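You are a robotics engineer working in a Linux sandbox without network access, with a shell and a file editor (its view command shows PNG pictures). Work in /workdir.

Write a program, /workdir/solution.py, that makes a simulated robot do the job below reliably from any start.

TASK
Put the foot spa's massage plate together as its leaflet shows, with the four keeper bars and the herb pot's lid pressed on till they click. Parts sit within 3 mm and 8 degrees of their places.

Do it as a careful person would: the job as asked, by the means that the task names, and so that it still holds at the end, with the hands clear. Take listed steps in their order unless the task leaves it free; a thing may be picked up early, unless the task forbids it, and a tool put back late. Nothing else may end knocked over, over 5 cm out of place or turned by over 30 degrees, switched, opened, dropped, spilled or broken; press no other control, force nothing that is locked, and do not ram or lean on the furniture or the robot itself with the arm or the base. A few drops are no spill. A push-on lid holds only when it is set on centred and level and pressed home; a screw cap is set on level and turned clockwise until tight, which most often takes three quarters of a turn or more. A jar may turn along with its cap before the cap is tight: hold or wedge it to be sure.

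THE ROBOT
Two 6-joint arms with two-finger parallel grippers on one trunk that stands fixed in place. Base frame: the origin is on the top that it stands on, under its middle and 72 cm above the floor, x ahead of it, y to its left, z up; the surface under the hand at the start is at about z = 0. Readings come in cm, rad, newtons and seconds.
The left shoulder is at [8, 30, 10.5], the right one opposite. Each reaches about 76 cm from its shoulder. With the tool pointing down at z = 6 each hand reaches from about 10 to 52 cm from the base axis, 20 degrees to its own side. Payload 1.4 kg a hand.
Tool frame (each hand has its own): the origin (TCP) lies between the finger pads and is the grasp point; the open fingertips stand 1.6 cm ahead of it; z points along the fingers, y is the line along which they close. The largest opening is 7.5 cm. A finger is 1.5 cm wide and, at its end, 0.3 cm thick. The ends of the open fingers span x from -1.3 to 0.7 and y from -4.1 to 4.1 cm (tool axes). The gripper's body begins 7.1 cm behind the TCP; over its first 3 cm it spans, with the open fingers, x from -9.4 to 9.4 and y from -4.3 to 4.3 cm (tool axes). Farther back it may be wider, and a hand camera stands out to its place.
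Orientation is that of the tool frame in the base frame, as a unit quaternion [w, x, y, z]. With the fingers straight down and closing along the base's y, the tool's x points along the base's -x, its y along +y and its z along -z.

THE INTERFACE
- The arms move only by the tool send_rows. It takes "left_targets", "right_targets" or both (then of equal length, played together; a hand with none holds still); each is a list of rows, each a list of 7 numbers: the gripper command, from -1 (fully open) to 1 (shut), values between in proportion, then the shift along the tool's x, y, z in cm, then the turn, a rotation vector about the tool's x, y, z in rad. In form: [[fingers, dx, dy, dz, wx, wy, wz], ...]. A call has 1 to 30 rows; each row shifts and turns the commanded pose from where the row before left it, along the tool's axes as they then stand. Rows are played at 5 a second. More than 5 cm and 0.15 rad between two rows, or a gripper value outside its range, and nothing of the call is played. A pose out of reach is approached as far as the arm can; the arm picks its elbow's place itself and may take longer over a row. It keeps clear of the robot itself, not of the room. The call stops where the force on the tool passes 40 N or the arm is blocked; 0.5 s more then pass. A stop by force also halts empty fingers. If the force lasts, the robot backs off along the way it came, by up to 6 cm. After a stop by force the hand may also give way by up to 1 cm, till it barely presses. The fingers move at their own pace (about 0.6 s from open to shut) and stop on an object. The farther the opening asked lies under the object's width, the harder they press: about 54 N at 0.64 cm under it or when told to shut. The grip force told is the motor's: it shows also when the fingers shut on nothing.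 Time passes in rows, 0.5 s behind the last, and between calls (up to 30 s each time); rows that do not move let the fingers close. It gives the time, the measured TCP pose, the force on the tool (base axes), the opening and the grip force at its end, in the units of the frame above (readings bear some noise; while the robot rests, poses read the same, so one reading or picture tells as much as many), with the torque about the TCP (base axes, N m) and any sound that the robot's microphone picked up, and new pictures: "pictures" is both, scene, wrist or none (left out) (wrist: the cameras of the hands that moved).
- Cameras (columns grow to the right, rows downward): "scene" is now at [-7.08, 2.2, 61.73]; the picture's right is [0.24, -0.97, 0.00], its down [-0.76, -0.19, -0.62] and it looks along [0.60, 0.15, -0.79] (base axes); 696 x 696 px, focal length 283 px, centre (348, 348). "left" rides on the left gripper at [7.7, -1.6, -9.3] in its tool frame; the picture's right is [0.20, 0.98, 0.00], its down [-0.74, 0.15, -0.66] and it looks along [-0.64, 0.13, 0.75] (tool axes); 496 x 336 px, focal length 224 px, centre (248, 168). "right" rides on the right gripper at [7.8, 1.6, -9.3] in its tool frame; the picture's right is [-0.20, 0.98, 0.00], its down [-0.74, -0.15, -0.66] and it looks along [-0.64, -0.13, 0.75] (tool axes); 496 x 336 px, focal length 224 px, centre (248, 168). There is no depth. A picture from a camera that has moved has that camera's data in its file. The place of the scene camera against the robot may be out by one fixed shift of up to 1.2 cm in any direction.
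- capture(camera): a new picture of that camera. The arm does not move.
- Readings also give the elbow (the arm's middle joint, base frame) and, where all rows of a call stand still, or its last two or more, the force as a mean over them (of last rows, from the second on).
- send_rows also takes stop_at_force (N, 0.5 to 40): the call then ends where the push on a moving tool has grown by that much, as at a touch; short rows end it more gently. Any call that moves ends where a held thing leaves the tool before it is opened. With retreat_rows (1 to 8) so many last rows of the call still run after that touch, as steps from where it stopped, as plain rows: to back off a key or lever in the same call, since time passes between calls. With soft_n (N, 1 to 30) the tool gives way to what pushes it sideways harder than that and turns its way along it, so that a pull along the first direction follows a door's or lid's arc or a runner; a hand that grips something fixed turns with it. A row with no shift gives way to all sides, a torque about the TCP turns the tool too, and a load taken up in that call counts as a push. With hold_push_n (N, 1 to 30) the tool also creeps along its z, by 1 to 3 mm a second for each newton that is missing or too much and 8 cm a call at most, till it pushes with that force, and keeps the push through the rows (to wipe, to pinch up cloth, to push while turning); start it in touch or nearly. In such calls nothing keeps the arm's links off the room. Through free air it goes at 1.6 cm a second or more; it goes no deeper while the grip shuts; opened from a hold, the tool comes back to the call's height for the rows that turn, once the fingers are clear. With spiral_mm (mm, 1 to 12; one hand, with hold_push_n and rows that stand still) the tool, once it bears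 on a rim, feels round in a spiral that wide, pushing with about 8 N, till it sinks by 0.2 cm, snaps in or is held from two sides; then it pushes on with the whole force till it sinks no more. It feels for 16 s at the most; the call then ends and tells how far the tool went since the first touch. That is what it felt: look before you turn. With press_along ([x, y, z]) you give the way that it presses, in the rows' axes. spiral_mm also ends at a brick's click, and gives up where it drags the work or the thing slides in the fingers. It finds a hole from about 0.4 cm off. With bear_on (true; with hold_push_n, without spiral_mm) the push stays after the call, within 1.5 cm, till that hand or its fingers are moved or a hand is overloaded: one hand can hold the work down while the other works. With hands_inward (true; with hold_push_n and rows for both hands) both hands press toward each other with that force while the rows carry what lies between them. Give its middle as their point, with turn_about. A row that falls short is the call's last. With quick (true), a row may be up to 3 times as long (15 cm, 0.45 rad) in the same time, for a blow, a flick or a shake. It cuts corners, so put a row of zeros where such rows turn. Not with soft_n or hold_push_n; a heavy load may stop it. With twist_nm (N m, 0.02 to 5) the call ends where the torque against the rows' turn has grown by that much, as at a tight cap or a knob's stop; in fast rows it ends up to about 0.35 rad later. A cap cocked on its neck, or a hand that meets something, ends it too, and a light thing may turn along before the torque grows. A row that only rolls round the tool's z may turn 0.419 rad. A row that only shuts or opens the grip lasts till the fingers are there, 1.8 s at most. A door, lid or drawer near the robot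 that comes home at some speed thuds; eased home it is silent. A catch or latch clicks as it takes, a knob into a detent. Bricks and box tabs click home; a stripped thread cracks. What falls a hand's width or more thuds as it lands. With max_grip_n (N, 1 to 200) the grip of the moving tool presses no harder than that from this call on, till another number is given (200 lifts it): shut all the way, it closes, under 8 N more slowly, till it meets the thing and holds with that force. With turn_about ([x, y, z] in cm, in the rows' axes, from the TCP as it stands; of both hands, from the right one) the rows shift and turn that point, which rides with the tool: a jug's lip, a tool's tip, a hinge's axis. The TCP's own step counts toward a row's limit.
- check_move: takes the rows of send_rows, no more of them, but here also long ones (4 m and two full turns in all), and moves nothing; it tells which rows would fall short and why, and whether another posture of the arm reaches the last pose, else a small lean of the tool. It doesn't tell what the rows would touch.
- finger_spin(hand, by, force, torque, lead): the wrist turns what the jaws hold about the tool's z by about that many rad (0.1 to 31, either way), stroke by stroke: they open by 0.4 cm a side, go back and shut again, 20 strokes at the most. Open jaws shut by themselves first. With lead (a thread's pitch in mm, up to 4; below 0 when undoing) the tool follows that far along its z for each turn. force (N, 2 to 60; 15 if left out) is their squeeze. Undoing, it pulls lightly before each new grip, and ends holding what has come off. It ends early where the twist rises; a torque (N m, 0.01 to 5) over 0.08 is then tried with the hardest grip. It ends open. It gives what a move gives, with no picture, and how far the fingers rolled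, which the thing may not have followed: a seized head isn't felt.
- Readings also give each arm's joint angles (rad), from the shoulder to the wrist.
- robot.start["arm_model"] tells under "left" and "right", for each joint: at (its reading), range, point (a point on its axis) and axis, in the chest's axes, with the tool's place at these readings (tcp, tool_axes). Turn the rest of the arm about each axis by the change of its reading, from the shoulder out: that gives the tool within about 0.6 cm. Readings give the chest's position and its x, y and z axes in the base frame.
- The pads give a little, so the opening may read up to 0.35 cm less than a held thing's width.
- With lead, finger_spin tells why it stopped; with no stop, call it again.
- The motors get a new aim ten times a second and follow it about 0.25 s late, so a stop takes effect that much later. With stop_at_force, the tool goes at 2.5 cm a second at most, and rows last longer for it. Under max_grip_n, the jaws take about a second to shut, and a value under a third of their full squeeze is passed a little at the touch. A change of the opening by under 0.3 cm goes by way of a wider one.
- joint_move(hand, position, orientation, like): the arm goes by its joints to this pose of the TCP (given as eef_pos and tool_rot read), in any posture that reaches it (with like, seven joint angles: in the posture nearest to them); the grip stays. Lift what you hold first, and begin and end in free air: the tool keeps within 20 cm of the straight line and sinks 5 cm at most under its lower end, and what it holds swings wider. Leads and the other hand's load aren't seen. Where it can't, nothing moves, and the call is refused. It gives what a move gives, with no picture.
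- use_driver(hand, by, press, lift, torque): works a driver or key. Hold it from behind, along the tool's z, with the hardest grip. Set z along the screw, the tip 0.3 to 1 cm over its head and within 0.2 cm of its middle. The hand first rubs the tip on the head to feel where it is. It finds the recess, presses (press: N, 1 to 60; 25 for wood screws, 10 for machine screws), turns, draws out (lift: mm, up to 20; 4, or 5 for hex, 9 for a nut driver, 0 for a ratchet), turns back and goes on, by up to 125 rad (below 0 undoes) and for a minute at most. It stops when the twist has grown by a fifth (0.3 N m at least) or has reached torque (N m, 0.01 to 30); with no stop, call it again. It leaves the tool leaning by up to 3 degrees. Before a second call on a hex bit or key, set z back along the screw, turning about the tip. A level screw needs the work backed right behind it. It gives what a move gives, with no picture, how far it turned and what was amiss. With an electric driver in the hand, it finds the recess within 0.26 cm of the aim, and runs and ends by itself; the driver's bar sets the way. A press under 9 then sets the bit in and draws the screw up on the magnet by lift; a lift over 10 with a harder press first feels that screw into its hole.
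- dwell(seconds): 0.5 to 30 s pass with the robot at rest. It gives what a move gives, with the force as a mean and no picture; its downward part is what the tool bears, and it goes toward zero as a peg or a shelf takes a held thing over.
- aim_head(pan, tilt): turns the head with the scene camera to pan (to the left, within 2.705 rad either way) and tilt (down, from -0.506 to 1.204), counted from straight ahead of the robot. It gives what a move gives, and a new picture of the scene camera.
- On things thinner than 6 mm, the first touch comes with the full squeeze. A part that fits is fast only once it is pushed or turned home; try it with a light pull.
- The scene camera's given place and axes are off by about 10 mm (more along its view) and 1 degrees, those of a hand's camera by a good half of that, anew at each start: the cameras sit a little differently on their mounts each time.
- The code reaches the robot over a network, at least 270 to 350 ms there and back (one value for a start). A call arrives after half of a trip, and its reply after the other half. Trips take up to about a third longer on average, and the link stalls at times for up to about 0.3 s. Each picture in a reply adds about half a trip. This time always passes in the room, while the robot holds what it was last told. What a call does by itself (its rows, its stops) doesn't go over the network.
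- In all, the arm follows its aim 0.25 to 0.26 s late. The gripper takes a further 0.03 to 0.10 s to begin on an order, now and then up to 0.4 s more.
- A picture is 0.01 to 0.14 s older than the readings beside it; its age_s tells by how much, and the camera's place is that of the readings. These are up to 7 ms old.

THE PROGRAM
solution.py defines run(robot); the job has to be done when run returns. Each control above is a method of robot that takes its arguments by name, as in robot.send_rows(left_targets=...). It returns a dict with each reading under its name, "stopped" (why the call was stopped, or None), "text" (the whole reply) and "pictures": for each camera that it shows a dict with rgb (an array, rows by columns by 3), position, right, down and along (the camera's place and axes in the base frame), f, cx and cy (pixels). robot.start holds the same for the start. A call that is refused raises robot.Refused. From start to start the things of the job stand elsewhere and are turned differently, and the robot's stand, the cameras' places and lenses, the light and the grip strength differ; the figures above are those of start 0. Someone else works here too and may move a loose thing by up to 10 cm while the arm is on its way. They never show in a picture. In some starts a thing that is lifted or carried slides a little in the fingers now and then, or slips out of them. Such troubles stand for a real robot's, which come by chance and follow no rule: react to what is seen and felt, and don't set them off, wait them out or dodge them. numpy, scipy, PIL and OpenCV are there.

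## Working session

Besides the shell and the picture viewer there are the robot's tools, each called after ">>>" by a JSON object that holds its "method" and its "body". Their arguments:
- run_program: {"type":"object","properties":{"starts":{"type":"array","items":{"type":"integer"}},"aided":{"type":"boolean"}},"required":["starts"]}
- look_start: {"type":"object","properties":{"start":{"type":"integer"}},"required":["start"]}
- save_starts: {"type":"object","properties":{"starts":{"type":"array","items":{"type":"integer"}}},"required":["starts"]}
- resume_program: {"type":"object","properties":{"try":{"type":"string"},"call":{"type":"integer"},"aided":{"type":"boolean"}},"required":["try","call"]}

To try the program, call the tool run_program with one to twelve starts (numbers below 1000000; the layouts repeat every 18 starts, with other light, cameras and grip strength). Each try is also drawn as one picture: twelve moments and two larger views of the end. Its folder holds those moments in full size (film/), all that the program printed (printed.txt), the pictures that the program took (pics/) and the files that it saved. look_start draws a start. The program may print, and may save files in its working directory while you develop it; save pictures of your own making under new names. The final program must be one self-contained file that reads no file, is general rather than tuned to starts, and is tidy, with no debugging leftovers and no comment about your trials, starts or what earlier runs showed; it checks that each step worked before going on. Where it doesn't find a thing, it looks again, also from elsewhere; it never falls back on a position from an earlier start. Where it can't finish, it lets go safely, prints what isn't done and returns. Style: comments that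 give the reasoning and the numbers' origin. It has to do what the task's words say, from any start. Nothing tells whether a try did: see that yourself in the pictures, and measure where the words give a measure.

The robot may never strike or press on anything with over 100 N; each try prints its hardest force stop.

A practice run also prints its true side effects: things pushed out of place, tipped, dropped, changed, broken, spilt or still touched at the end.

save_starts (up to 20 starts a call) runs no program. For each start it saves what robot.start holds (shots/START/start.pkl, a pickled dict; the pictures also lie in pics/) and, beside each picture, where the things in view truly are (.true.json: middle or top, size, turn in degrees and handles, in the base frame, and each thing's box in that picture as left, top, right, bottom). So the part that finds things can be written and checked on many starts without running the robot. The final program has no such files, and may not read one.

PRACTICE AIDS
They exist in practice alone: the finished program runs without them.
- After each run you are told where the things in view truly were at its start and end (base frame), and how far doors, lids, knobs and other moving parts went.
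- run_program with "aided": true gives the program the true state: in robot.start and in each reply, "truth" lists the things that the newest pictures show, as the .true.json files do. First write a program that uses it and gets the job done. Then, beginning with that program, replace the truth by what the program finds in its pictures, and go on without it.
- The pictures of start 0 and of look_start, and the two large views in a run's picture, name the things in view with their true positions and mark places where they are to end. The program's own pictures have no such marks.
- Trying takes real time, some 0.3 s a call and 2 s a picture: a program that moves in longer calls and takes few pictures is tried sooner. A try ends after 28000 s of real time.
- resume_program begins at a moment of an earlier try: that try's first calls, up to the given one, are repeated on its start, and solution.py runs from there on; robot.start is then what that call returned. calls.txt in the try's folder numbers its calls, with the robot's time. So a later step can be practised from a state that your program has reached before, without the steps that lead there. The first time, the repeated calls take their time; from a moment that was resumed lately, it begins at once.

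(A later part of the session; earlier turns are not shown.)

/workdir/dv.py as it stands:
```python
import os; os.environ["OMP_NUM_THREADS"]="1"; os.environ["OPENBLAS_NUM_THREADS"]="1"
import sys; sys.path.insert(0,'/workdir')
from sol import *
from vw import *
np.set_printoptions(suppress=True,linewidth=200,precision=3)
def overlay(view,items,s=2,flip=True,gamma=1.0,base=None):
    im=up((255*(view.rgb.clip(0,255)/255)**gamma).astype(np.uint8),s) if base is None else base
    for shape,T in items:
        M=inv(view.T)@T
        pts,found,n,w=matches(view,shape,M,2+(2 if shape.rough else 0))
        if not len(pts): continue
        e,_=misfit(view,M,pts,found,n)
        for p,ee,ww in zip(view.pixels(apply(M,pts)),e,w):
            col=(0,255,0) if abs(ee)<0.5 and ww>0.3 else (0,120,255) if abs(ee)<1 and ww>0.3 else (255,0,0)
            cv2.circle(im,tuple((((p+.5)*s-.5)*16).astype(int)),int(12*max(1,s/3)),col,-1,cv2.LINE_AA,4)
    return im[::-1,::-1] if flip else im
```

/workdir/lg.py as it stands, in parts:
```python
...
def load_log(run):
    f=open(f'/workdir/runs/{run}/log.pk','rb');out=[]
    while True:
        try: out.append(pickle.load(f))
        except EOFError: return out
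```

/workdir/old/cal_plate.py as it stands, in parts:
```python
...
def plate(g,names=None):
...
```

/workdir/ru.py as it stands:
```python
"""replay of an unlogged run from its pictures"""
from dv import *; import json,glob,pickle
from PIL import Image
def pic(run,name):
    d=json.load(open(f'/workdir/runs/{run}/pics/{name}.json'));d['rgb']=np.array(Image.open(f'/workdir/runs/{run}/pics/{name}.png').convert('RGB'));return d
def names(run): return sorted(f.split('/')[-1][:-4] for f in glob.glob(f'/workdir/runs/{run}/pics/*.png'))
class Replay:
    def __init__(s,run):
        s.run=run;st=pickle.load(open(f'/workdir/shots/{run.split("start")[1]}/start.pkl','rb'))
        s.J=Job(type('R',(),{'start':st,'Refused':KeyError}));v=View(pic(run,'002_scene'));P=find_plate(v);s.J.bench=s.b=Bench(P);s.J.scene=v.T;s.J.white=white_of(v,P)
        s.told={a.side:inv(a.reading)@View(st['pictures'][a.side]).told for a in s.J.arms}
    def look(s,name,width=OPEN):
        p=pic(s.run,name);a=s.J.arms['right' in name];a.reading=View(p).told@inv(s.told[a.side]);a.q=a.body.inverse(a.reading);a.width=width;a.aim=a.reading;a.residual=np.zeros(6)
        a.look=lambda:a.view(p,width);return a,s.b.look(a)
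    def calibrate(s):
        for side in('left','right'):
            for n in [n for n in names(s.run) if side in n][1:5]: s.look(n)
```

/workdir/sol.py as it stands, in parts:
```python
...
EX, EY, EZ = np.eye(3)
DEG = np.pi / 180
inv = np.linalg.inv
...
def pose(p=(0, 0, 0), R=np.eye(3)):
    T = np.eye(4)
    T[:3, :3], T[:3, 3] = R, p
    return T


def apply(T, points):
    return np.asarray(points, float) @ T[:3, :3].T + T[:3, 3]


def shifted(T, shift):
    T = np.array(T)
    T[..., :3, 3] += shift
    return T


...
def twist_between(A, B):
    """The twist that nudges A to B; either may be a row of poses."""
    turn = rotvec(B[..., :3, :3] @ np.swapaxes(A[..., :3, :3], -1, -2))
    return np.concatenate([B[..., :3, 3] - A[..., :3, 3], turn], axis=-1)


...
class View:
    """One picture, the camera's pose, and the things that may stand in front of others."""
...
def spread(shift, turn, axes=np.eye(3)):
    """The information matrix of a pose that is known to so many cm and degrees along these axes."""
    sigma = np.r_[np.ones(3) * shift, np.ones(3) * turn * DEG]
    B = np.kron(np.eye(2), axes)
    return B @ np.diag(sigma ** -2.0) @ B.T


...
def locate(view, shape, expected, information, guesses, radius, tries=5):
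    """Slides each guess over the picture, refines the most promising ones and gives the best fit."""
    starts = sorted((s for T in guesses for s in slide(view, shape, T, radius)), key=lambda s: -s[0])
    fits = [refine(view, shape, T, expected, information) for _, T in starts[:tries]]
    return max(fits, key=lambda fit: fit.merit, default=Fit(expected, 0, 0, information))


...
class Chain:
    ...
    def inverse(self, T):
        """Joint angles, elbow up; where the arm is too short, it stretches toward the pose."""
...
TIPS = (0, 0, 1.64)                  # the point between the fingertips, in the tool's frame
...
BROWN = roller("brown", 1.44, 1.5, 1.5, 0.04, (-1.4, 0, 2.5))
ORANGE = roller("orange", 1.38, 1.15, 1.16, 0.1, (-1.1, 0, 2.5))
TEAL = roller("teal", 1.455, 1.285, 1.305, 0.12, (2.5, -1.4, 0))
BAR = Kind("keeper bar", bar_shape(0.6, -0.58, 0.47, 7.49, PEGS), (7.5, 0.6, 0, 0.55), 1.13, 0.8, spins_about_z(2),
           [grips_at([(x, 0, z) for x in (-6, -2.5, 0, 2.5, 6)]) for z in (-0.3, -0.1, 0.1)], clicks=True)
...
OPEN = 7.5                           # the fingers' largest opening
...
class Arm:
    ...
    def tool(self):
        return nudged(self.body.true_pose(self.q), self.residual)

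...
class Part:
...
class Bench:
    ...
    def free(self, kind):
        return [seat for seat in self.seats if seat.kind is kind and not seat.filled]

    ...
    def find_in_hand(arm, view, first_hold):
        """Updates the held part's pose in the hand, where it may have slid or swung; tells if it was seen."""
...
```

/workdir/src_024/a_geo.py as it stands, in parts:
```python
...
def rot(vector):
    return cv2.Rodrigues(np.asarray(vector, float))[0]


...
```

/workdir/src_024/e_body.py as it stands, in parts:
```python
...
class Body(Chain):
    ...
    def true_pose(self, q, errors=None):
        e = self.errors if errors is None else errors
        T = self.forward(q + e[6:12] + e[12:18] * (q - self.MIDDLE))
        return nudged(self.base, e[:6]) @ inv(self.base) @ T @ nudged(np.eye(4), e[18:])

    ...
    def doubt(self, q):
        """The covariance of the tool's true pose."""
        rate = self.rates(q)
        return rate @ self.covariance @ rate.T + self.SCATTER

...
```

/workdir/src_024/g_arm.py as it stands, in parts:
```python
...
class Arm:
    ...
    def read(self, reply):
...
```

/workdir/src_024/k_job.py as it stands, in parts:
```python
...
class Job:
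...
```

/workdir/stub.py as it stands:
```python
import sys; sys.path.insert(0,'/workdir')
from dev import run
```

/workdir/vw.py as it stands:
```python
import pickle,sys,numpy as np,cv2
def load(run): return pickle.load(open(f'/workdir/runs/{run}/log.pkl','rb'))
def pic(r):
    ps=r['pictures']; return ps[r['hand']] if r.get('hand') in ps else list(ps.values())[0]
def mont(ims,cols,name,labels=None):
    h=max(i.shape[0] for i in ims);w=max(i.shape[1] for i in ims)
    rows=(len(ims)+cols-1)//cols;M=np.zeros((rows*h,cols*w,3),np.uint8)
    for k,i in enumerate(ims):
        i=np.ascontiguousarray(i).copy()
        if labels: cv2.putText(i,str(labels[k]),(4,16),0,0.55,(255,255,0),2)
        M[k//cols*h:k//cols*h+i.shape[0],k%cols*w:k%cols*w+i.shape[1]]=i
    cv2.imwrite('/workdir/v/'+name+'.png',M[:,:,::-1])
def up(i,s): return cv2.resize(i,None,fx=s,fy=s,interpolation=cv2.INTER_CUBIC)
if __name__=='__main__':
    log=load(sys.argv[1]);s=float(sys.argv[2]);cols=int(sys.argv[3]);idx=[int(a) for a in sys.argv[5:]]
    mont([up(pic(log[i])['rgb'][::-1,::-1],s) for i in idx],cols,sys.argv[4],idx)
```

View /workdir/v/u1.png

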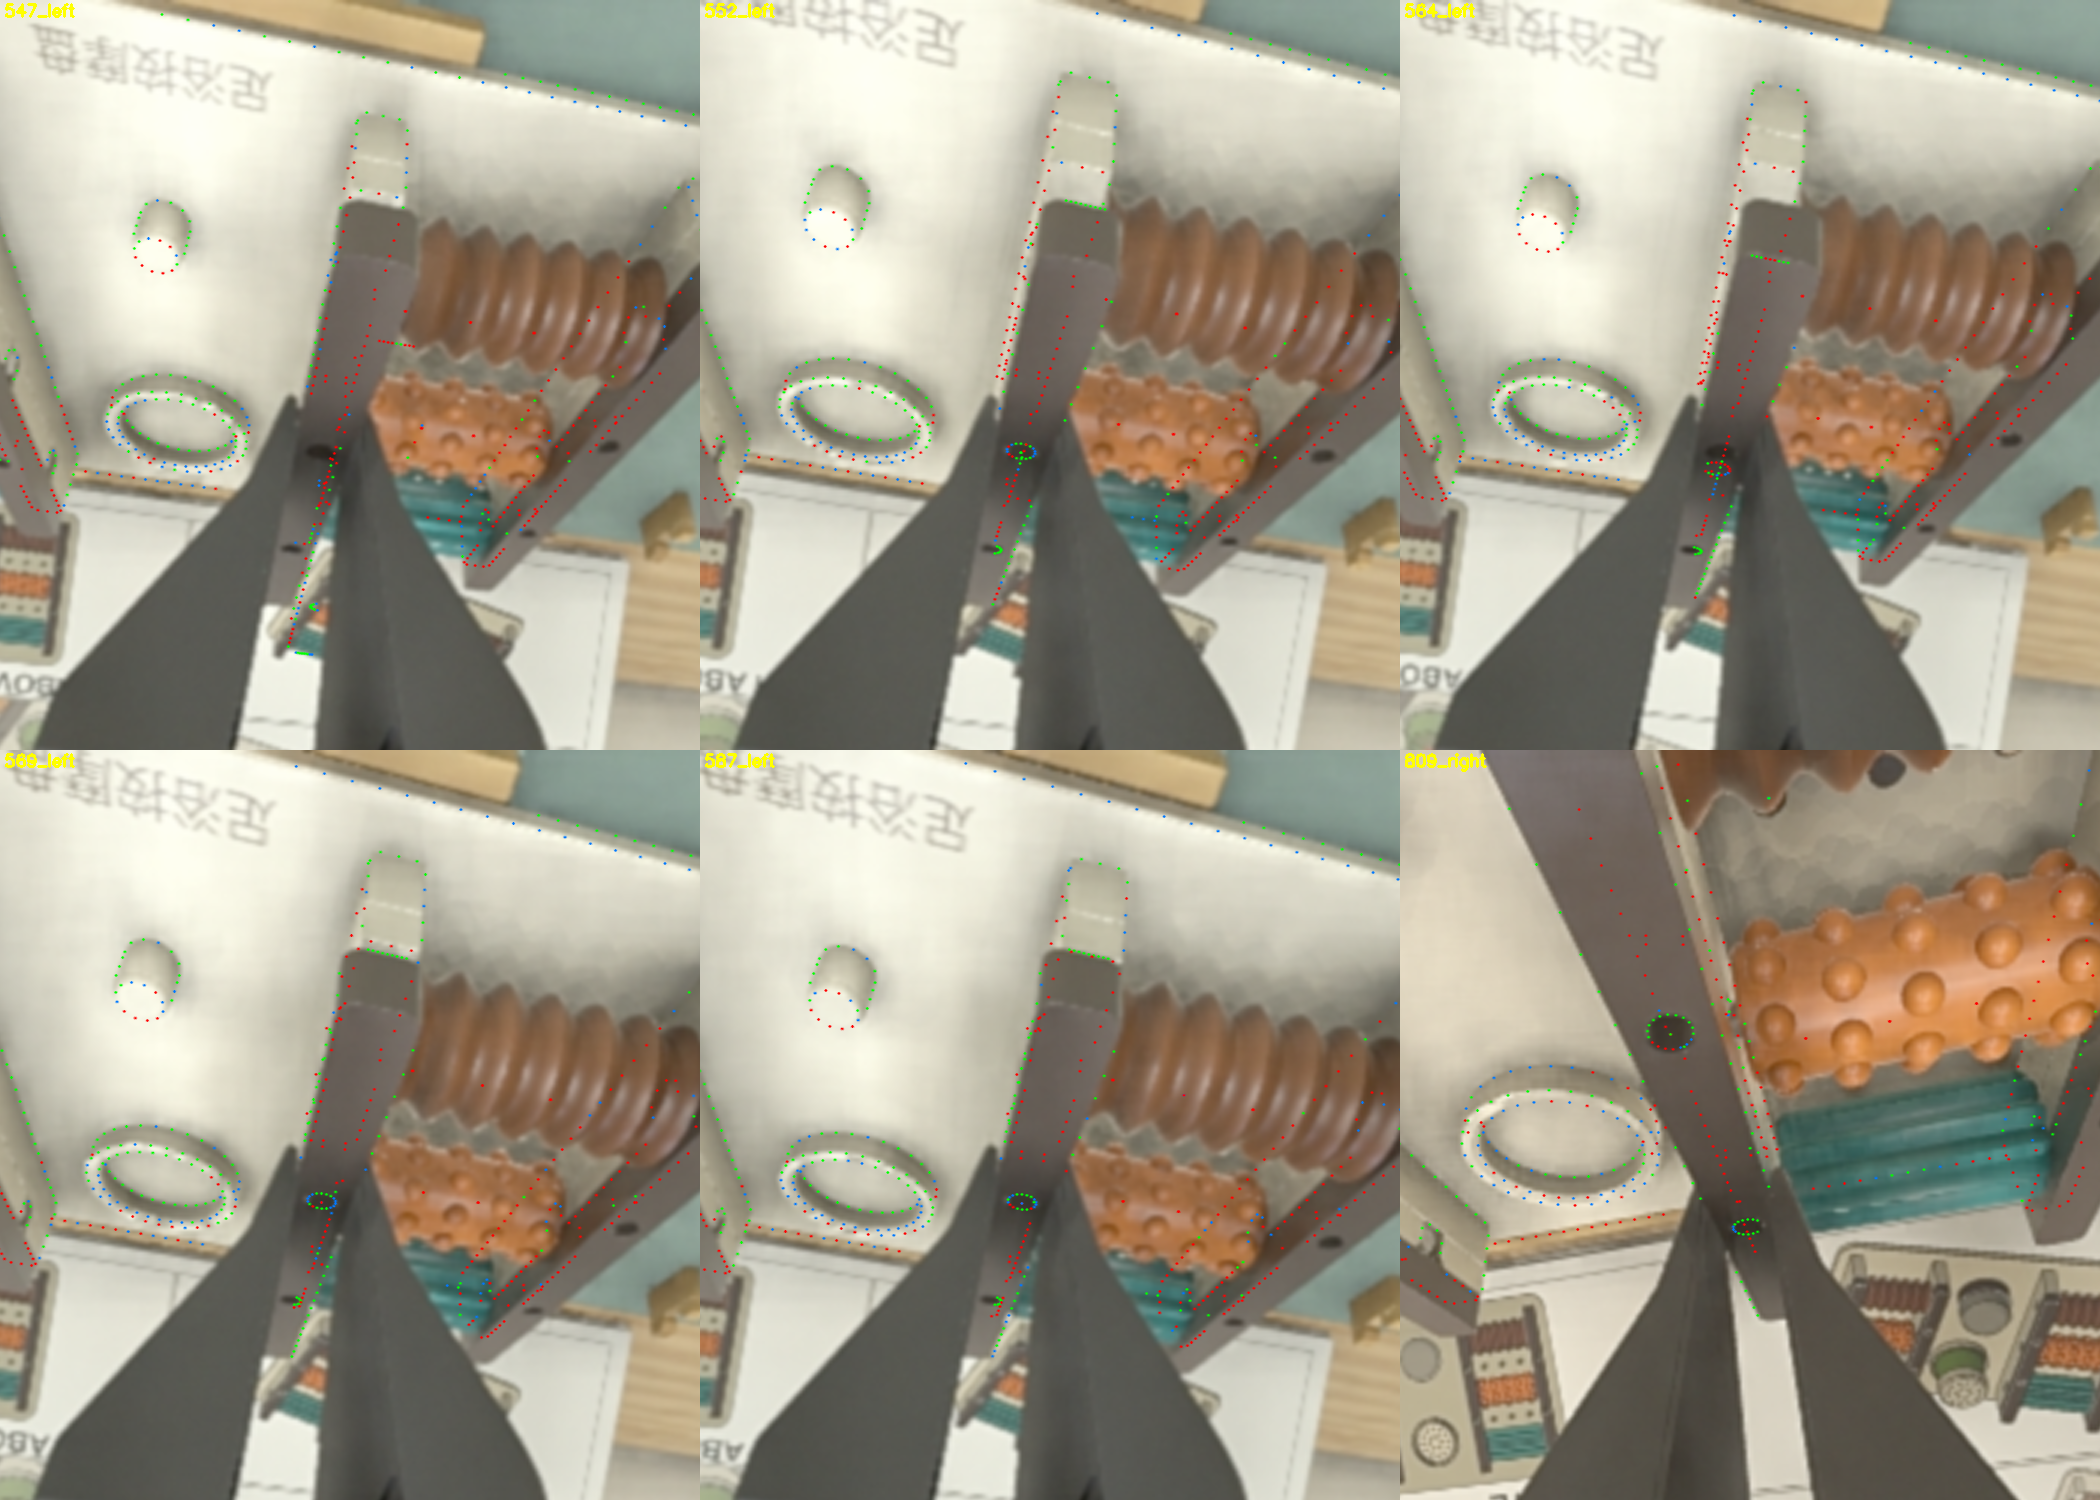

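```bash
cd /workdir; cat > u2.py <<'E'
from ru import *
import sol
R=Replay('026_start222');R.calibrate();b=R.b
for s in b.seats:
    if s.kind.lies or s.kind is BAR and abs(s.T[1,3]-b.plate[1,3]-4.5)>1: s.filled=True
seat=b.free(BAR)[0];ims=[];lab=[]
a,v=R.look('552_left',1.13);T=shifted(seat.T,[-.55,0,1.6])
f=locate(v,BAR.shape,T,spread(.4,3),[T],8,3);H=inv(a.tool)@f.T
_loc=sol.locate
def loc(view,shape,*x):
    f=_loc(view,shape,*x)
    if shape is BAR.shape: print('     ',round(f.share,2),f.count,round(f.merit,2),apply(inv(inv(a.tool)@f.T),np.array(TIPS)),twist_between(a.tool@H,f.T)[3:]/DEG)
    return f
sol.locate=loc
for d in ([0.13,0,-.03],[.3,0,-.2],[.4,0,.1],[-.2,0,.2]):
  print('offset',d)
  a.load=Part(BAR,T);a.hold=first=H@pose(d)
  for n in ('547_left','552_left','564_left','569_left'):
    a,v=R.look(n,1.13);ok=b.find_in_hand(a,v,first)
    print(n,v.fixed,ok,'tips',apply(inv(a.hold),np.array(TIPS)),'vs seat',twist_between(seat.T,a.tool@a.hold)[:3])
E
python3 u2.py; sed -n '/^class Fit/,/^# ------/p' solution.py
```

```text
offset [0.13, 0, -0.03]
      0.95 69 2.75 [-2.344  0.006 -0.359] [-0.102 -0.13   0.099]
547_left True True tips [-2.344  0.006 -0.359] vs seat [-1.767 -0.383  2.488]
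      0.86 69 2.47 [-2.331  0.009 -0.362] [ 0.081 -0.011  0.009]
      0.86 69 2.47 [-2.334  0.009 -0.36 ] [ 0.059 -0.033  0.002]
      0.84 69 2.43 [-2.323  0.01  -0.369] [0.095 0.03  0.005]
552_left True True tips [-2.331  0.009 -0.362] vs seat [-0.611 -0.004  1.653]
      0.89 69 2.56 [-2.328  0.008 -0.373] [ 0.265 -0.366 -0.148]
      0.89 69 2.57 [-2.329  0.009 -0.373] [ 0.213 -0.38  -0.151]
      0.9 67 2.58 [-2.315  0.012 -0.384] [ 0.081 -0.311 -0.144]
564_left True True tips [-2.328  0.008 -0.373] vs seat [-1.173 -0.107  2.36 ]
      0.89 69 2.55 [-2.333 -0.    -0.365] [ 0.115 -0.396 -0.173]
      0.89 69 2.56 [-2.33  -0.    -0.367] [ 0.14  -0.378 -0.167]
      0.89 69 2.55 [-2.339  0.001 -0.36 ] [-0.046 -0.428 -0.17 ]
569_left True True tips [-2.333 -0.    -0.365] vs seat [-0.85  -0.208  1.316]
offset [0.3, 0, -0.2]
      0.95 69 2.75 [-2.417  0.    -0.306] [-0.203 -0.538  0.048]
547_left True True tips [-2.417  0.    -0.306] vs seat [-1.697 -0.381  2.449]
      0.86 69 2.47 [-2.354  0.007 -0.346] [-0.007 -0.148 -0.007]
      0.86 69 2.47 [-2.373  0.006 -0.332] [-0.057 -0.263 -0.027]
      0.86 69 2.47 [-2.336  0.008 -0.359] [ 0.129 -0.049 -0.01 ]
552_left True True tips [-2.354  0.007 -0.346] vs seat [-0.589 -0.004  1.641]
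      0.89 69 2.57 [-2.334  0.008 -0.368] [ 0.202 -0.406 -0.15 ]
      0.89 69 2.57 [-2.34   0.008 -0.365] [ 0.174 -0.451 -0.163]
      0.9 67 2.58 [-2.323  0.011 -0.379] [ 0.093 -0.352 -0.149]
564_left True True tips [-2.334  0.008 -0.368] vs seat [-1.166 -0.106  2.356]
      0.89 69 2.56 [-2.335  0.    -0.364] [ 0.092 -0.407 -0.174]
      0.89 69 2.55 [-2.335  0.001 -0.364] [ 0.073 -0.399 -0.167]
      0.89 69 2.55 [-2.346  0.    -0.354] [-0.063 -0.465 -0.172]
569_left True True tips [-2.335  0.    -0.364] vs seat [-0.849 -0.208  1.315]
offset [0.4, 0, 0.1]
      0.95 69 2.75 [-2.4    0.004 -0.328] [-0.219 -0.617  0.02 ]
547_left True True tips [-2.4    0.004 -0.328] vs seat [-1.712 -0.385  2.475]
      0.86 69 2.47 [-2.344  0.008 -0.353] [-0.003 -0.099 -0.004]
      0.86 69 2.47 [-2.358  0.007 -0.343] [-0.004 -0.176 -0.016]
      0.86 69 2.47 [-2.324  0.01  -0.368] [ 0.101  0.023 -0.001]
552_left True True tips [-2.344  0.008 -0.353] vs seat [-0.598 -0.004  1.647]
      0.89 69 2.56 [-2.331  0.009 -0.371] [ 0.178 -0.388 -0.146]
      0.89 69 2.57 [-2.335  0.009 -0.369] [ 0.141 -0.418 -0.157]
      0.9 67 2.58 [-2.315  0.012 -0.385] [ 0.054 -0.318 -0.146]
564_left True True tips [-2.331  0.009 -0.371] vs seat [-1.168 -0.107  2.357]
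      0.89 69 2.56 [-2.334  0.    -0.364] [ 0.075 -0.398 -0.171]
      0.89 69 2.55 [-2.332  0.001 -0.365] [ 0.074 -0.39  -0.167]
      0.89 69 2.55 [-2.34   0.002 -0.36 ] [-0.109 -0.43  -0.17 ]
569_left True True tips [-2.334  0.    -0.364] vs seat [-0.85  -0.208  1.315]
offset [-0.2, 0, 0.2]
      0.96 70 2.77 [-2.228  0.011 -0.439] [0.121 0.539 0.151]
547_left True True tips [-2.228  0.011 -0.439] vs seat [-1.876 -0.386  2.543]
      0.85 67 2.42 [-2.292  0.012 -0.39 ] [0.306 0.21  0.011]
      0.83 67 2.38 [-2.273  0.014 -0.404] [0.346 0.319 0.013]
      0.86 69 2.48 [-2.309  0.012 -0.379] [0.08  0.103 0.008]
552_left True True tips [-2.292  0.012 -0.39 ] vs seat [-0.649 -0.01   1.671]
      0.9 67 2.58 [-2.31   0.009 -0.388] [ 0.351 -0.276 -0.139]
564_left True True tips [-2.31   0.009 -0.388] vs seat [-1.189 -0.107  2.37 ]
      0.89 69 2.55 [-2.327 -0.    -0.37 ] [ 0.173 -0.359 -0.166]
      0.89 69 2.56 [-2.319  0.    -0.376] [ 0.197 -0.314 -0.156]
      0.89 69 2.56 [-2.325  0.003 -0.371] [-0.1   -0.347 -0.159]
569_left True True tips [-2.327 -0.    -0.37 ] vs seat [-0.856 -0.208  1.319]
class Fit:
    """A fitted pose T, the share of its visible samples that the picture bears out, and their number."""

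    def __init__(self, T, share, count, information):
        self.T, self.share, self.count, self.information = T, share, count, information
        self.merit = share * count ** 0.25       # of two equally clean fits, the one that explains more is the likelier
        self.is_sure = share > 0.8 and count > 40


def refine(view, shape, T, expected, information, reaches=(6, 4, 3, 2, 2)):
    """Moves the pose T till the shape lies on the picture's edges, held by what is expected."""
    to_camera = inv(view.T)
    B = np.kron(np.eye(2), to_camera[:3, :3])
    share, count, H = 0, 0, information
    stray = view.f * shape.rough / norm(T[:3, 3] - view.T[:3, 3])
    for reach in reaches:
        points, found, normal, weight = matches(view, shape, to_camera @ T, reach + round(stray))
        if len(points) < 8:
            return Fit(T, 0, 0, information)
        for _ in range(3):
            error, rate = misfit(view, to_camera @ T, points, found, normal)
            rate = rate @ B
            w = weight / (1 + (error / (0.3 * reach + stray)) ** 2) ** 2 / (1 + stray)
            H = rate.T @ (w[:, None] * rate) + information
            pull = information @ twist_between(T, expected) - rate.T @ (w * error)
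            T = nudged(T, np.linalg.solve(H, pull))
        count = len(points)
        share = np.mean(np.minimum(weight, 1) * (np.abs(error) < 1 + 0.5 * stray))
    return Fit(T, share, count, H)


def edge_maps(view, shape):
    """Edge strength for 16 directions of brightening, softened so that a near miss still scores."""
    key = ("edges", shape.filter)
    if key not in view.cache:
        log = np.log(view.image(shape) + 20)
        gx, gy = (cv2.Sobel(log, cv2.CV_32F, *d) / 8 for d in ((1, 0), (0, 1)))
        maps, channels = np.zeros((16,) + log.shape[:2], np.float32), np.ones((1, 3))
        for k in range(8):
            cos, sin = np.float32([np.cos(k * np.pi / 8), np.sin(k * np.pi / 8)])
            across, along = gx * cos + gy * sin, gy * cos - gx * sin
            clean = np.clip(np.sqrt(cv2.transform(across ** 2, channels))
                            - 1.5 * np.sqrt(cv2.transform(along ** 2, channels)), 0, 0.08)
            rising = cv2.transform(across, channels) > 0
            for j, part in ((k, clean * rising), (k + 8, clean * ~rising)):
                maps[j] = cv2.GaussianBlur(cv2.dilate(part, np.ones((2, 2))), (0, 0), 1.2)
        maps[:, [0, -1]] = maps[:, :, [0, -1]] = 0     # this border stands for all that lies beyond it
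        view.cache[key] = maps
    return view.cache[key]


def slide(view, shape, T, radius, keep=2):
    """The best (score, pose) pairs for the shape when it is slid across the picture."""
    M = inv(view.T) @ T
    rows, uv, normal, signed = view.outline(shape, M)
    if len(rows) < 8:
        return []
    maps = edge_maps(view, shape)
    bins = np.round(np.arctan2(normal[:, 1], normal[:, 0]) * 8 / np.pi).astype(int)
    score = np.zeros((2 * radius + 1,) * 2, np.float32)
    for b, sure, at in zip(bins, signed, uv.round()):
        for j in (b,) if sure else (b, b + 8):
            score += cv2.getRectSubPix(maps[j % 16], score.shape, tuple(at))
    peaks = np.argwhere(score == cv2.dilate(score, np.ones((7, 7))))
    middle = uv.mean(axis=0) - view.centre
    out = []
    for v, u in peaks[np.argsort(-score[tuple(peaks.T)])[:keep]]:
        turn = turn_between(np.r_[middle, view.f], np.r_[middle + [u - radius, v - radius], view.f])
        out.append((score[v, u] / len(rows), view.T @ pose(R=turn) @ M))
    return out


def locate(view, shape, expected, information, guesses, radius, tries=5):
    """Slides each guess over the picture, refines the most promising ones and gives the best fit."""
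    starts = sorted((s for T in guesses for s in slide(view, shape, T, radius)), key=lambda s: -s[0])
    fits = [refine(view, shape, T, expected, information) for _, T in starts[:tries]]
    return max(fits, key=lambda fit: fit.merit, default=Fit(expected, 0, 0, information))


# --------------------------------------------------------------------------------------
```

```bash
cd /workdir; cat src/e_body.py; cat > u3.py <<'E'
from ru import *
import sol
R=Replay('026_start222');b=R.b
def fill(kind,y,on=True):
    s=min((s for s in b.seats if s.kind is kind),key=lambda s:abs(s.T[1,3]-b.plate[1,3]-y));s.filled=on;return s
_ref=sol.refine;LAST=[]
def ref(*a):
    f=_ref(*a);LAST.append(f);return f
sol.refine=ref
a=R.J.arms[0]
def look(n,kind=None,y=0,h=0):
    a.load=None;w=OPEN
    if kind:
        s=min((s for s in b.seats if s.kind is kind),key=lambda s:abs(s.T[1,3]-b.plate[1,3]-y));w=kind.width
        p=pic(R.run,n+'_left');a.reading=View(p).told@inv(R.told['left']);a.q=a.body.inverse(a.reading);a.residual=np.zeros(6)
        a.load=Part(kind,s.T);a.hold=inv(a.tool)@shifted(s.T,EZ*(kind.entry+.5+h))
        if kind is BAR: print('      implied tips',apply(inv(a.hold),np.array(TIPS)))
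    LAST.clear();p=pic(R.run,n+'_left');q=a.body.inverse(View(p).told@inv(R.told['left']));before=a.body.true_pose(q);sd=np.sqrt(np.diag(a.body.doubt(q)))
    _,v=R.look(n+'_left',w);f=max(LAST,key=lambda f:f.share);e=twist_between(before,a.tool)
    print(n,v.fixed,round(LAST[0].share,2),round(f.share,2),f.count,e[:3],e[3:]/DEG,'sd',sd[:3], 'q',a.q/DEG)
fill(BROWN,-8)
for n in('046','049','052','055'): look(n)
look('066',BROWN,8,1.7);look('071',BROWN,8);look('081');fill(BROWN,8);look('084');look('094',ORANGE,8,1.7);look('098',ORANGE,8);look('109');fill(ORANGE,8);fill(BROWN,-8,False)
for n in('234','237','250','259','262'): look(n)
for k in(BROWN,ORANGE,TEAL): fill(k,-8)
look('373');look('381',TEAL,8,1.7);look('386',TEAL,8);look('396');fill(TEAL,8);fill(BAR,-11);fill(BAR,-4)
look('508');look('519',BAR,11,1.7);look('524',BAR,11);fill(BAR,11);look('538');look('547',BAR,4,1.7);look('552',BAR,4);look('564',BAR,4,1.7);look('569',BAR,4);look('582',BAR,4,1.7);look('587',BAR,4)
E
python3 u3.py; sed -n '505,560p' runs/026_start222/calls.txt | tr '\n' ';'
```

```text
from c_shapes import *
from d_chain import *


class Body(Chain):
    """The arm as it truly stands: the chain with its errors, learnt from sightings of the plate."""

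    # Spreads of: the base's pose, the joints' zeros, their give per rad, and the tool's pose.
    # Together they make up the centimetre and the 2 to 6 degrees by which the readings are off.
    SPREAD = np.r_[1.5, 1.5, 0.7, DEG * np.r_[0.7, 0.7, 1, 0.8, 0.7, 0.7, 2.5, 1.5, 3], [0.6 * DEG] * 6,
                   [0.25] * 3, [0.3 * DEG] * 3]
    MIDDLE = np.array([0, 0.5, 1.4, 1.1, np.pi / 2, 0])     # a usual working posture
    SCATTER = inv(spread(0.08, 0.2))                        # what the model leaves unexplained

    def __init__(self, start, side):
        super().__init__(start, side)
        self.errors = np.zeros(len(self.SPREAD))
        self.covariance = np.eye(len(self.SPREAD))          # of the errors, in units of their spreads
        self.sightings = []              # (joint angles, the tool's true pose, its weights)

    def true_pose(self, q, errors=None):
        e = self.errors if errors is None else errors
        T = self.forward(q + e[6:12] + e[12:18] * (q - self.MIDDLE))
        return nudged(self.base, e[:6]) @ inv(self.base) @ T @ nudged(np.eye(4), e[18:])

    def angles_for(self, T):
        """The readings at which the tool truly has the pose T."""
        e = self.errors
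        q = self.inverse(self.base @ inv(nudged(self.base, e[:6])) @ T @ inv(nudged(np.eye(4), e[18:])))
        return (q - e[6:12] + e[12:18] * self.MIDDLE) / (1 + e[12:18])

    def rates(self, q):
        """How the tool's pose changes with each error."""
        T = self.true_pose(q)
        return np.stack([twist_between(T, self.true_pose(q, self.errors + 1e-3 * step)) / 1e-3
                         for step in np.diag(self.SPREAD)], axis=-1)

    def doubt(self, q):
        """The covariance of the tool's true pose."""
        rate = self.rates(q)
        return rate @ self.covariance @ rate.T + self.SCATTER

    def learn(self, q, T, covariance):
        """Takes in a sighting; gives the twist that is left between the model and it."""
        information = inv(covariance + self.SCATTER)
        self.sightings = self.sightings[-50:] + [(q, T, np.linalg.cholesky(information).T)]
        angles, poses, weights = map(np.array, zip(*self.sightings))
        for _ in range(2):
            miss = (weights @ twist_between(self.true_pose(angles), poses)[..., None])[..., 0]
            trust = 1 / np.sqrt(1 + (miss ** 2).mean(axis=1, keepdims=True) / 9)
            rate = np.vstack(trust[..., None] * weights @ self.rates(angles))
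            self.covariance = inv(rate.T @ rate + np.eye(len(self.SPREAD)))
            pull = rate.T @ (trust * miss).ravel() - self.errors / self.SPREAD
            self.errors = self.errors + self.SPREAD * (self.covariance @ pull)
        return self.SCATTER @ information @ twist_between(self.true_pose(q), T)
046 True 0.35 0.79 752 [-0.652 -0.729 -0.435] [ 4.007 -2.642 -2.065] sd [1.934 1.916 1.257] q [-44.247  37.61   55.52   59.123  91.039 -18.151]
049 True 0.82 0.82 544 [ 0.166 -0.007 -0.138] [ 0.294 -0.156  0.153] sd [0.348 0.316 0.214] q [-33.48   31.231  66.174  61.572  95.842 -80.308]
052 True 0.86 0.86 430 [0.248 0.067 0.148] [0.276 0.398 0.238] sd [0.21  0.24  0.172] q [-52.215  36.946  59.744  54.622  92.106  77.862]
055 True 0.8 0.8 182 [ 0.274 -0.172  0.228] [-0.221 -0.226  0.24 ] sd [0.285 0.234 0.176] q [-25.259  39.976  61.555  65.731  88.545  62.032]
066 True 0.85 0.85 486 [-0.05  -0.164 -0.13 ] [-0.11  -0.028 -0.267] sd [0.111 0.119 0.101] q [-44.286  40.825  58.563  70.92   94.85   43.306]
071 True 0.85 0.85 433 [-0.036 -0.121 -0.039] [ 0.029 -0.164 -0.117] sd [0.097 0.099 0.096] q [-43.924  41.483  61.276  67.454  95.226  44.167]
081 True 0.85 0.85 698 [ 0.121  0.082 -0.019] [-0.033 -0.003  0.114] sd [0.092 0.092 0.089] q [-44.084  39.412  60.427  68.931  95.842  44.151]
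084 True 0.88 0.88 263 [ 0.11  -0.028  0.118] [-0.083 -0.093 -0.128] sd [0.147 0.116 0.152] q [-26.867  22.721  87.521  66.059  99.437  58.885]
094 True 0.87 0.87 418 [-0.068 -0.061  0.038] [-0.088  0.071 -0.184] sd [0.09  0.09  0.097] q [-41.434  45.412  51.652  67.615  91.444  46.861]
098 True 0.89 0.89 406 [-0.099 -0.098 -0.085] [-0.019  0.145 -0.206] sd [0.088 0.088 0.091] q [-41.232  44.71   55.959  63.929  91.446  46.849]
109 True 0.84 0.84 681 [ 0.069  0.107 -0.078] [0.054 0.004 0.186] sd [0.086 0.086 0.087] q [-41.824  42.948  56.302  65.848  90.742  46.482]
234 False 0 0 0 [0. 0. 0.] [0. 0. 0.] sd [0.212 0.187 0.222] q [ 15.874 -15.431 104.913  71.866  98.631 -57.783]
237 True 0.87 0.87 792 [-0.109  0.12   0.102] [-0.096 -0.177  0.157] sd [0.139 0.203 0.227] q [-57.919 -19.867 107.185  71.823  91.557  58.504]
250 False 0 0 0 [0. 0. 0.] [0. 0. 0.] sd [0.206 0.205 0.202] q [ 40.101 -14.403 104.392  71.31   97.956 -58.323]
259 False 0.82 0.82 76 [0. 0. 0.] [0. 0. 0.] sd [0.159 0.129 0.136] q [ -9.01  -16.767 106.05   71.932  98.926 -57.763]
262 True 0.9 0.9 657 [-0.008  0.05   0.065] [ 0.039 -0.067  0.142] sd [0.098 0.102 0.111] q [-55.732  -0.807  92.044  68.366  92.107  60.708]
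373 True 0.85 0.85 326 [0.006 0.042 0.006] [-0.116  0.018  0.147] sd [0.097 0.098 0.094] q [-24.896  27.796  80.266  63.304  97.67   61.549]
381 True 0.77 0.77 353 [-0.062 -0.091  0.056] [-0.185  0.178 -0.35 ] sd [0.092 0.092 0.09 ] q [-39.895  51.911  39.916  68.47   88.447  49.618]
386 True 0.9 0.9 318 [-0.099 -0.069  0.033] [-0.137  0.035 -0.285] sd [0.088 0.088 0.088] q [-39.02   53.059  41.314  65.912  88.173  50.796]
396 True 0.83 0.83 485 [ 0.083  0.111 -0.068] [0.023 0.009 0.063] sd [0.086 0.086 0.085] q [-39.364  48.055  48.598  62.838  88.08   50.393]
508 True 0.78 0.78 298 [ 0.124 -0.059  0.09 ] [-0.077 -0.116  0.085] sd [0.13  0.116 0.104] q [-29.1    -8.037 122.703  53.701 101.747  29.992]
      implied tips [-3.669 -0.438 -0.131]
519 True 0.86 0.86 400 [0.095 0.061 0.045] [0.205 0.059 0.23 ] sd [0.098 0.102 0.084] q [-36.282  37.89   60.938  69.145  86.888 -37.645]
      implied tips [-3.04   0.069 -0.401]
524 True 0.86 0.86 355 [-0.039 -0.029 -0.065] [0.259 0.189 0.043] sd [0.093 0.096 0.084] q [-36.068  38.566  64.297  65.523  84.976 -38.443]
538 False 0.59 0.59 17 [0. 0. 0.] [0. 0. 0.] sd [0.121 0.122 0.118] q [-1.583 26.244 87.296 47.06  99.029 11.942]
      implied tips [-4.117 -0.372 -0.617]
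547 True 0.85 0.85 610 [ 0.004  0.048 -0.183] [-0.039  0.103 -0.031] sd [0.093 0.096 0.085] q [-45.069  46.102  48.173  70.773  80.14  -45.293]
      implied tips [-2.978 -0.048  0.058]
552 True 0.86 0.86 559 [ 0.035  0.05  -0.07 ] [-0.1   -0.037  0.057] sd [0.09  0.091 0.084] q [-44.197  45.062  52.604  65.8    79.197 -45.801]
      implied tips [-3.586 -0.209 -0.842]
564 True 0.84 0.84 610 [ 0.084  0.15  -0.148] [ 0.063 -0.009  0.191] sd [0.088 0.089 0.084] q [-44.599  45.483  49.87   68.772  79.953 -45.129]
      implied tips [-3.081 -0.164 -0.191]
569 True 0.87 0.87 564 [-0.1   -0.043 -0.145] [-0.027  0.108 -0.111] sd [0.087 0.087 0.083] q [-44.068  44.922  53.342  65.144  80.137 -46.043]
      implied tips [-3.545 -0.146 -0.943]
582 True 0.85 0.85 588 [ 0.054  0.127 -0.127] [ 0.057 -0.044  0.189] sd [0.086 0.086 0.083] q [-44.399  45.35   50.281  68.455  80.268 -45.32 ]
      implied tips [-2.975 -0.203 -0.596]
587 True 0.85 0.85 562 [-0.085  0.009 -0.145] [-0.022  0.087  0.032] sd [0.085 0.085 0.083] q [-44.002  45.011  54.08   64.191  80.175 -46.076]
505 1244.2 s send_rows;506 1247.3 s send_rows;507 1248.9 s send_rows;508 1250.0 s send_rows;509 1252.7 s send_rows;510 1255.0 s send_rows;511 1257.0 s send_rows;512 1259.3 s send_rows;513 1260.3 s send_rows;514 1262.9 s send_rows;515 1265.1 s send_rows;516 1267.1 s send_rows;517 1269.1 s send_rows;518 1271.7 s send_rows;519 1273.3 s send_rows;520 1274.8 s send_rows;521 1276.2 s send_rows;522 1277.6 s send_rows;523 1280.7 s send_rows;524 1282.4 s send_rows;525 1283.4 s send_rows;526 1286.1 s send_rows;527 1288.4 s send_rows;528 1290.4 s send_rows;529 1292.5 s send_rows;530 1293.5 s send_rows;531 1296.2 s send_rows;532 1298.3 s send_rows;533 1300.3 s send_rows;534 1302.4 s send_rows;535 1304.6 s send_rows;536 1306.0 s send_rows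;537 1307.5 s send_rows;538 1308.9 s send_rows;539 1310.3 s send_rows;540 1313.4 s send_rows;541 1319.7 s send_rows;542 1320.8 s send_rows;543 1323.2 s send_rows;544 1325.4 s send_rows;545 1327.3 s send_rows;546 1328.7 s send_rows;547 1330.6 s send_rows;548 1333.0 s send_rows;549 1338.3 s send_rows;550 1345.6 s send_rows;551 1347.1 s send_rows;552 1348.2 s send_rows;553 1359.8 s send_rows;554 1361.4 s send_rows;555 1362.5 s send_rows;556 1370.7 s send_rows;557 1371.0 s check_move;558 1376.7 s send_rows;559 1377.8 s send_rows;560 1379.3 s check_move;
```

```bash
cd /workdir; for r in runs/021_* runs/022_*; do echo $r $(grep -c "settled in" $r/notes.txt) $(grep -c "settled in 4" $r/notes.txt) $(grep "settled in 4" $r/notes.txt | sed 's/.*(\(.*\) |.*/[\1]/' | tr '\n' ' ' | cut -c1-230); done
cat > u4.py <<'E'
from dv import *; from lg import *; import glob,sys
def trails(run):
    L=load_log(run);st=L[0][1];J=Job(type('R',(),{'start':st,'Refused':KeyError}));out=[]
    for e in L:
        if e[0]=='call' and e[2]=='send_rows':
            for a in J.arms:
                rows=e[3].get(a.side+'_targets')
                if rows:
                    for r in rows: a.aim=a.aim@pose(r[1:4],rot(np.array(r[4:])))
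                    a.read(e[4])
                    if e[4]['stopped'] or 'out of reach' in e[4]['text']: a.aim=a.reading
                    out.append((e[1],a.side,len(rows),'pictures' in e[3],twist_between(a.reading,a.aim),(a.body.inverse(a.aim)-a.q)/DEG,a.q/DEG,a.reading[:3,3]))
    return out
if __name__=='__main__':
  for run in sorted(glob.glob('runs/02[12]*/log.pk')+glob.glob('runs/01[458]*/log.pk')):
    o=trails(run.split('/')[1])
    for side in('left','right'):
        t=np.array([x[4] for x in o if x[1]==side and x[3]]);q=np.array([x[5] for x in o if x[1]==side and x[3]])
        print(run[5:-7],side[0],'max cm',np.abs(t[:,:3]).max(0).round(2),'rad',np.abs(t[:,3:]).max(0),'joint max',np.abs(q).max(0).round(1))
E
python3 u4.py
```

```text
runs/021_start49 41 1 [-0.4 0.6 -1.5]
runs/021_start50 38 5 [-0.4 0.0 1.3] [-0.1 -0.3 0.1] [0.5 -0.4 -0.7] [0.8 -0.1 2.5] [-0.5 -0.2 1.0]
runs/021_start51 39 6 [0.1 -0.5 -0.0] [-0.6 0.6 -1.1] [0.3 -1.0 3.2] [0.8 -0.2 2.7] [0.5 -0.6 2.9] [-0.5 0.1 -0.1]
runs/021_start52 25 3 [0.7 0.1 3.1] [0.2 -0.1 -1.1] [0.2 -0.6 -0.6]
runs/021_start53 35 2 [-0.5 -0.2 0.7] [0.3 -1.7 2.7]
runs/021_start54 45 1 [1.9 1.2 3.2]
runs/022_start55 41 6 [-0.1 -0.5 -1.7] [0.4 0.6 0.6] [0.6 0.0 -2.5] [0.4 -0.2 -1.0] [-0.4 -0.2 -2.1] [0.4 0.2 0.1]
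runs/022_start56 37 10 [-0.4 0.7 -1.3] [-0.1 0.8 -0.1] [-0.6 0.2 -2.9] [-0.2 -0.7 -0.2] [-1.2 1.0 -4.9] [-0.3 -0.0 -1.8] [-0.3 0.2 0.3] [0.3 0.1 -0.3] [0.9 -0.2 1.6] [1.9 1.2 4.7]
runs/022_start58 49 5 [0.1 0.6 -1.0] [0.1 -0.1 -0.5] [-0.4 0.2 -0.9] [-0.5 -0.1 -1.3] [0.1 0.8 3.7]
runs/022_start59 40 6 [0.7 -0.7 1.2] [-0.1 -0.1 0.9] [1.4 0.4 0.9] [-0.8 -0.3 -2.4] [-0.8 0.5 -4.7] [-0.6 -0.8 -2.4]
runs/022_start60 41 2 [-0.3 -0.8 -0.6] [-0.2 0.0 -0.1]
runs/022_start70 40 6 [0.1 0.4 0.8] [-1.0 0.8 -0.2] [-0.6 1.2 -2.5] [0.6 -1.0 -0.4] [-1.2 -0.6 -5.3] [1.4 -1.0 3.0]
014_start11 l max cm [0.44 0.32 0.58] rad [0.021 0.015 0.01 ] joint max [0.3 1.9 3.6 3.1 0.7 0.7]
014_start11 r max cm [0.44 0.34 0.3 ] rad [0.009 0.016 0.016] joint max [0.5 1.2 1.7 1.5 0.7 0.8]
014_start14 l max cm [0.49 0.34 0.47] rad [0.016 0.023 0.017] joint max [0.4 1.3 2.3 1.5 1.  1.2]
014_start14 r max cm [0.51 0.24 0.47] rad [0.013 0.021 0.013] joint max [0.5 1.  2.4 1.7 0.8 1. ]
015_start26 l max cm [0.33 0.36 0.48] rad [0.015 0.023 0.016] joint max [0.3 1.5 2.6 1.8 0.7 0.7]
015_start26 r max cm [0.3  0.33 0.48] rad [0.016 0.015 0.015] joint max [0.4 0.9 1.8 1.6 0.7 1.2]
015_start31 l max cm [0.22 0.28 0.39] rad [0.012 0.016 0.01 ] joint max [0.1 0.4 0.9 0.9 0.4 0.4]
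015_start31 r max cm [0.39 0.29 0.55] rad [0.013 0.016 0.015] joint max [0.5 0.8 1.6 1.8 0.8 0.8]
015_start35 l max cm [0.21 0.48 0.41] rad [0.015 0.018 0.015] joint max [0.4 1.1 2.  1.8 0.7 0.8]
015_start35 r max cm [0.47 0.37 0.42] rad [0.014 0.013 0.013] joint max [0.3 1.1 1.5 0.7 0.5 0.7]
018_start44 l max cm [0.35 0.52 0.64] rad [0.017 0.016 0.016] joint max [0.8 1.6 3.9 2.6 0.7 1.4]
018_start44 r max cm [0.42 0.48 0.43] rad [0.016 0.018 0.016] joint max [0.8 0.7 1.4 1.1 0.7 1.4]
018_start46 l max cm [0.31 0.23 0.6 ] rad [0.016 0.014 0.012] joint max [0.6 1.3 1.3 0.8 0.8 0.9]
018_start46 r max cm [0.5  0.26 0.44] rad [0.016 0.013 0.012] joint max [0.8 1.2 2.1 1.5 0.7 0.8]
021_start50 l max cm [0.37 0.46 0.65] rad [0.018 0.019 0.014] joint max [0.8 1.6 3.3 2.3 0.8 1.5]
021_start50 r max cm [0.34 0.31 0.37] rad [0.012 0.013 0.014] joint max [0.5 1.1 1.9 1.3 0.9 0.8]
021_start51 l max cm [0.37 0.26 0.38] rad [0.017 0.022 0.014] joint max [0.5 1.4 2.  1.9 0.8 0.8]
021_start51 r max cm [0.37 0.32 0.42] rad [0.014 0.019 0.016] joint max [0.8 1.3 2.5 2.  0.6 1. ]
021_start53 l max cm [0.28 0.29 0.32] rad [0.016 0.022 0.017] joint max [0.4 1.1 2.1 1.8 1.1 0.9]
021_start53 r max cm [0.27 0.32 0.68] rad [0.013 0.014 0.017] joint max [0.3 1.1 1.3 1.  0.5 1.1]
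021_start54 l max cm [0.49 0.25 0.37] rad [0.015 0.014 0.014] joint max [0.7 1.6 2.5 1.9 0.8 1.2]
021_start54 r max cm [0.28 0.32 0.44] rad [0.018 0.017 0.015] joint max [0.5 1.  2.  1.4 0.9 1. ]
022_start55 l max cm [0.33 0.4  0.36] rad [0.013 0.018 0.015] joint max [0.3 0.6 0.7 1.2 0.7 0.8]
022_start55 r max cm [0.48 0.33 0.3 ] rad [0.012 0.013 0.016] joint max [0.7 1.2 1.5 1.  0.6 1.2]
022_start56 l max cm [0.52 0.47 0.5 ] rad [0.019 0.02  0.012] joint max [0.5 1.  1.4 1.5 1.  0.7]
022_start56 r max cm [0.41 0.45 0.33] rad [0.015 0.022 0.017] joint max [0.5 1.2 2.4 1.5 1.1 0.8]
022_start58 l max cm [0.32 0.22 0.37] rad [0.012 0.016 0.012] joint max [0.1 0.6 1.6 0.8 0.5 0.6]
022_start58 r max cm [0.46 0.42 0.45] rad [0.017 0.023 0.014] joint max [0.7 2.5 3.8 2.2 1.1 1. ]
022_start59 l max cm [0.4  0.65 0.34] rad [0.015 0.014 0.016] joint max [0.6 1.  1.4 1.1 0.9 1. ]
022_start59 r max cm [0.38 0.42 0.41] rad [0.014 0.022 0.012] joint max [0.7 1.  1.1 1.  0.9 0.9]
022_start60 l max cm [0.36 0.31 0.33] rad [0.015 0.023 0.012] joint max [0.2 0.9 1.2 1.4 0.7 0.7]
022_start60 r max cm [0.87 0.61 0.71] rad [0.024 0.019 0.024] joint max [1.1 1.1 2.9 1.7 1.1 1. ]
```

```bash
cd /workdir; cp sol.py final_024.py; echo 105 > LIMIT; cp stub.py solution.py
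```

```text
(no output)
```

>>> {"method": "run_program", "body": {"starts": [222], "aided": true}}

```text
start 222: the program ran to its end; ended at 250 s after 105 calls; force stops 0; side effects: knead knobbed0 is still touched; picture: runs/028_start222/film.png
truly, at the start (base frame, cm): ribbed brown roller middle [51.4, 13.5, 2.6], turned -90.0 degrees; ribbed brown roller middle [39.4, -31.5, 2.6], turned -90.0 degrees; knobbed orange roller middle [51.4, -31.5, 2.6], turned -90.0 degrees; knobbed orange roller middle [39.4, 13.5, 2.6], turned -90.0 degrees; fluted teal roller middle [45.4, 13.5, 2.6], turned -90.0 degrees; fluted teal roller middle [45.4, -31.5, 2.6], turned -90.0 degrees; pumice disc middle [19.8, -11.5, 2.2], turned 31.0 degrees; herb pot middle [30.2, -2.4, 2.3], turned -38.0 degrees; keeper bar middle [32.8, -32.2, 1.5], turned -17.0 degrees; keeper bar middle [53.3, 26.4, 0.6], turned -109.0 degrees; keeper bar middle [20.7, -28.8, 1.2], turned 167.0 degrees; keeper bar middle [29.5, 14.8, 1.5], turned -152.0 degrees; herb pot lid middle [14.6, 0.4, 0.8], turned 106.0 degrees; yellow t-shirt middle [34.6, 35.4, 3.0]; massage plate middle [45.3, -9.0, 2.8], turned -90.0 degrees; massage work board middle [38.5, -9.0, 1.4], turned -90.0 degrees
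truly, at the end (base frame, cm): ribbed brown roller middle [40.3, -0.9, 3.3], turned -91.0 degrees; ribbed brown roller middle [40.3, -17.0, 3.3], turned -89.0 degrees; knobbed orange roller middle [45.3, -17.0, 6.0], turned -90.0 degrees; knobbed orange roller middle [45.4, -1.0, 3.3], turned -90.0 degrees; fluted teal roller middle [45.4, 13.5, 2.6], turned -90.0 degrees; fluted teal roller middle [45.4, -31.5, 2.6], turned -90.0 degrees; pumice disc middle [19.8, -11.5, 2.2], turned 31.0 degrees; herb pot middle [30.2, -2.4, 2.3], turned -38.0 degrees; keeper bar middle [32.8, -32.2, 1.5], turned -17.0 degrees; keeper bar middle [53.3, 26.4, 0.6], turned -109.0 degrees; keeper bar middle [20.7, -28.8, 1.2], turned 167.0 degrees; keeper bar middle [29.5, 14.8, 1.5], turned -152.0 degrees; herb pot lid middle [14.6, 0.4, 0.8], turned 106.0 degrees; massage plate middle [45.3, -9.0, 2.8], turned -90.0 degrees; massage work board middle [38.5, -9.0, 1.4], turned -90.0 degrees; massage leaflet middle [67.0, -9.0, 13.3], turned -90.0 degrees
e "/workdir/sol.py", line 993, in glide
    self.play(aims + aims[-1:])
    ~~~~~~~~~^^^^^^^^^^^^^^^^^^
  File "/workdir/sol.py", line 952, in play
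    reply = self.robot.send_rows(**self.rows(some), **options)
  File "/workdir/dev.py", line 15, in call
    if os.path.exists('/workdir/LIMIT') and s.n>=int(open('/workdir/LIMIT').read()): raise RuntimeError('limit')
                                                                                     ^^^^^^^^^^^^^^^^^^^^^^^^^^^
RuntimeError: limit
```

```bash
cd /workdir; cp final_024.py solution.py; rm LIMIT; cut -c1-150 runs/027_start222/notes.txt | head -60; python3 - <<'E'
from u4 import *
for x in trails('027_start222'):
    if x[1]=='left' and x[0]>38: print(x[0],x[2],'pic'*x[3],x[4][:3].round(2),(x[4][3:]/DEG).round(1),x[5].round(1),x[7].round(1))
E
```

```text
cut: runs/027_start222/notes.txt: No such file or directory
Traceback (most recent call last):
  File "<stdin>", line 2, in <module>
  File "/workdir/u4.py", line 3, in trails
    L=load_log(run);st=L[0][1];J=Job(type('R',(),{'start':st,'Refused':KeyError}));out=[]
  File "/workdir/lg.py", line 3, in load_log
    f=open(f'/workdir/runs/{run}/log.pk','rb');out=[]
FileNotFoundError: [Errno 2] No such file or directory: '/workdir/runs/027_start222/log.pk'
```

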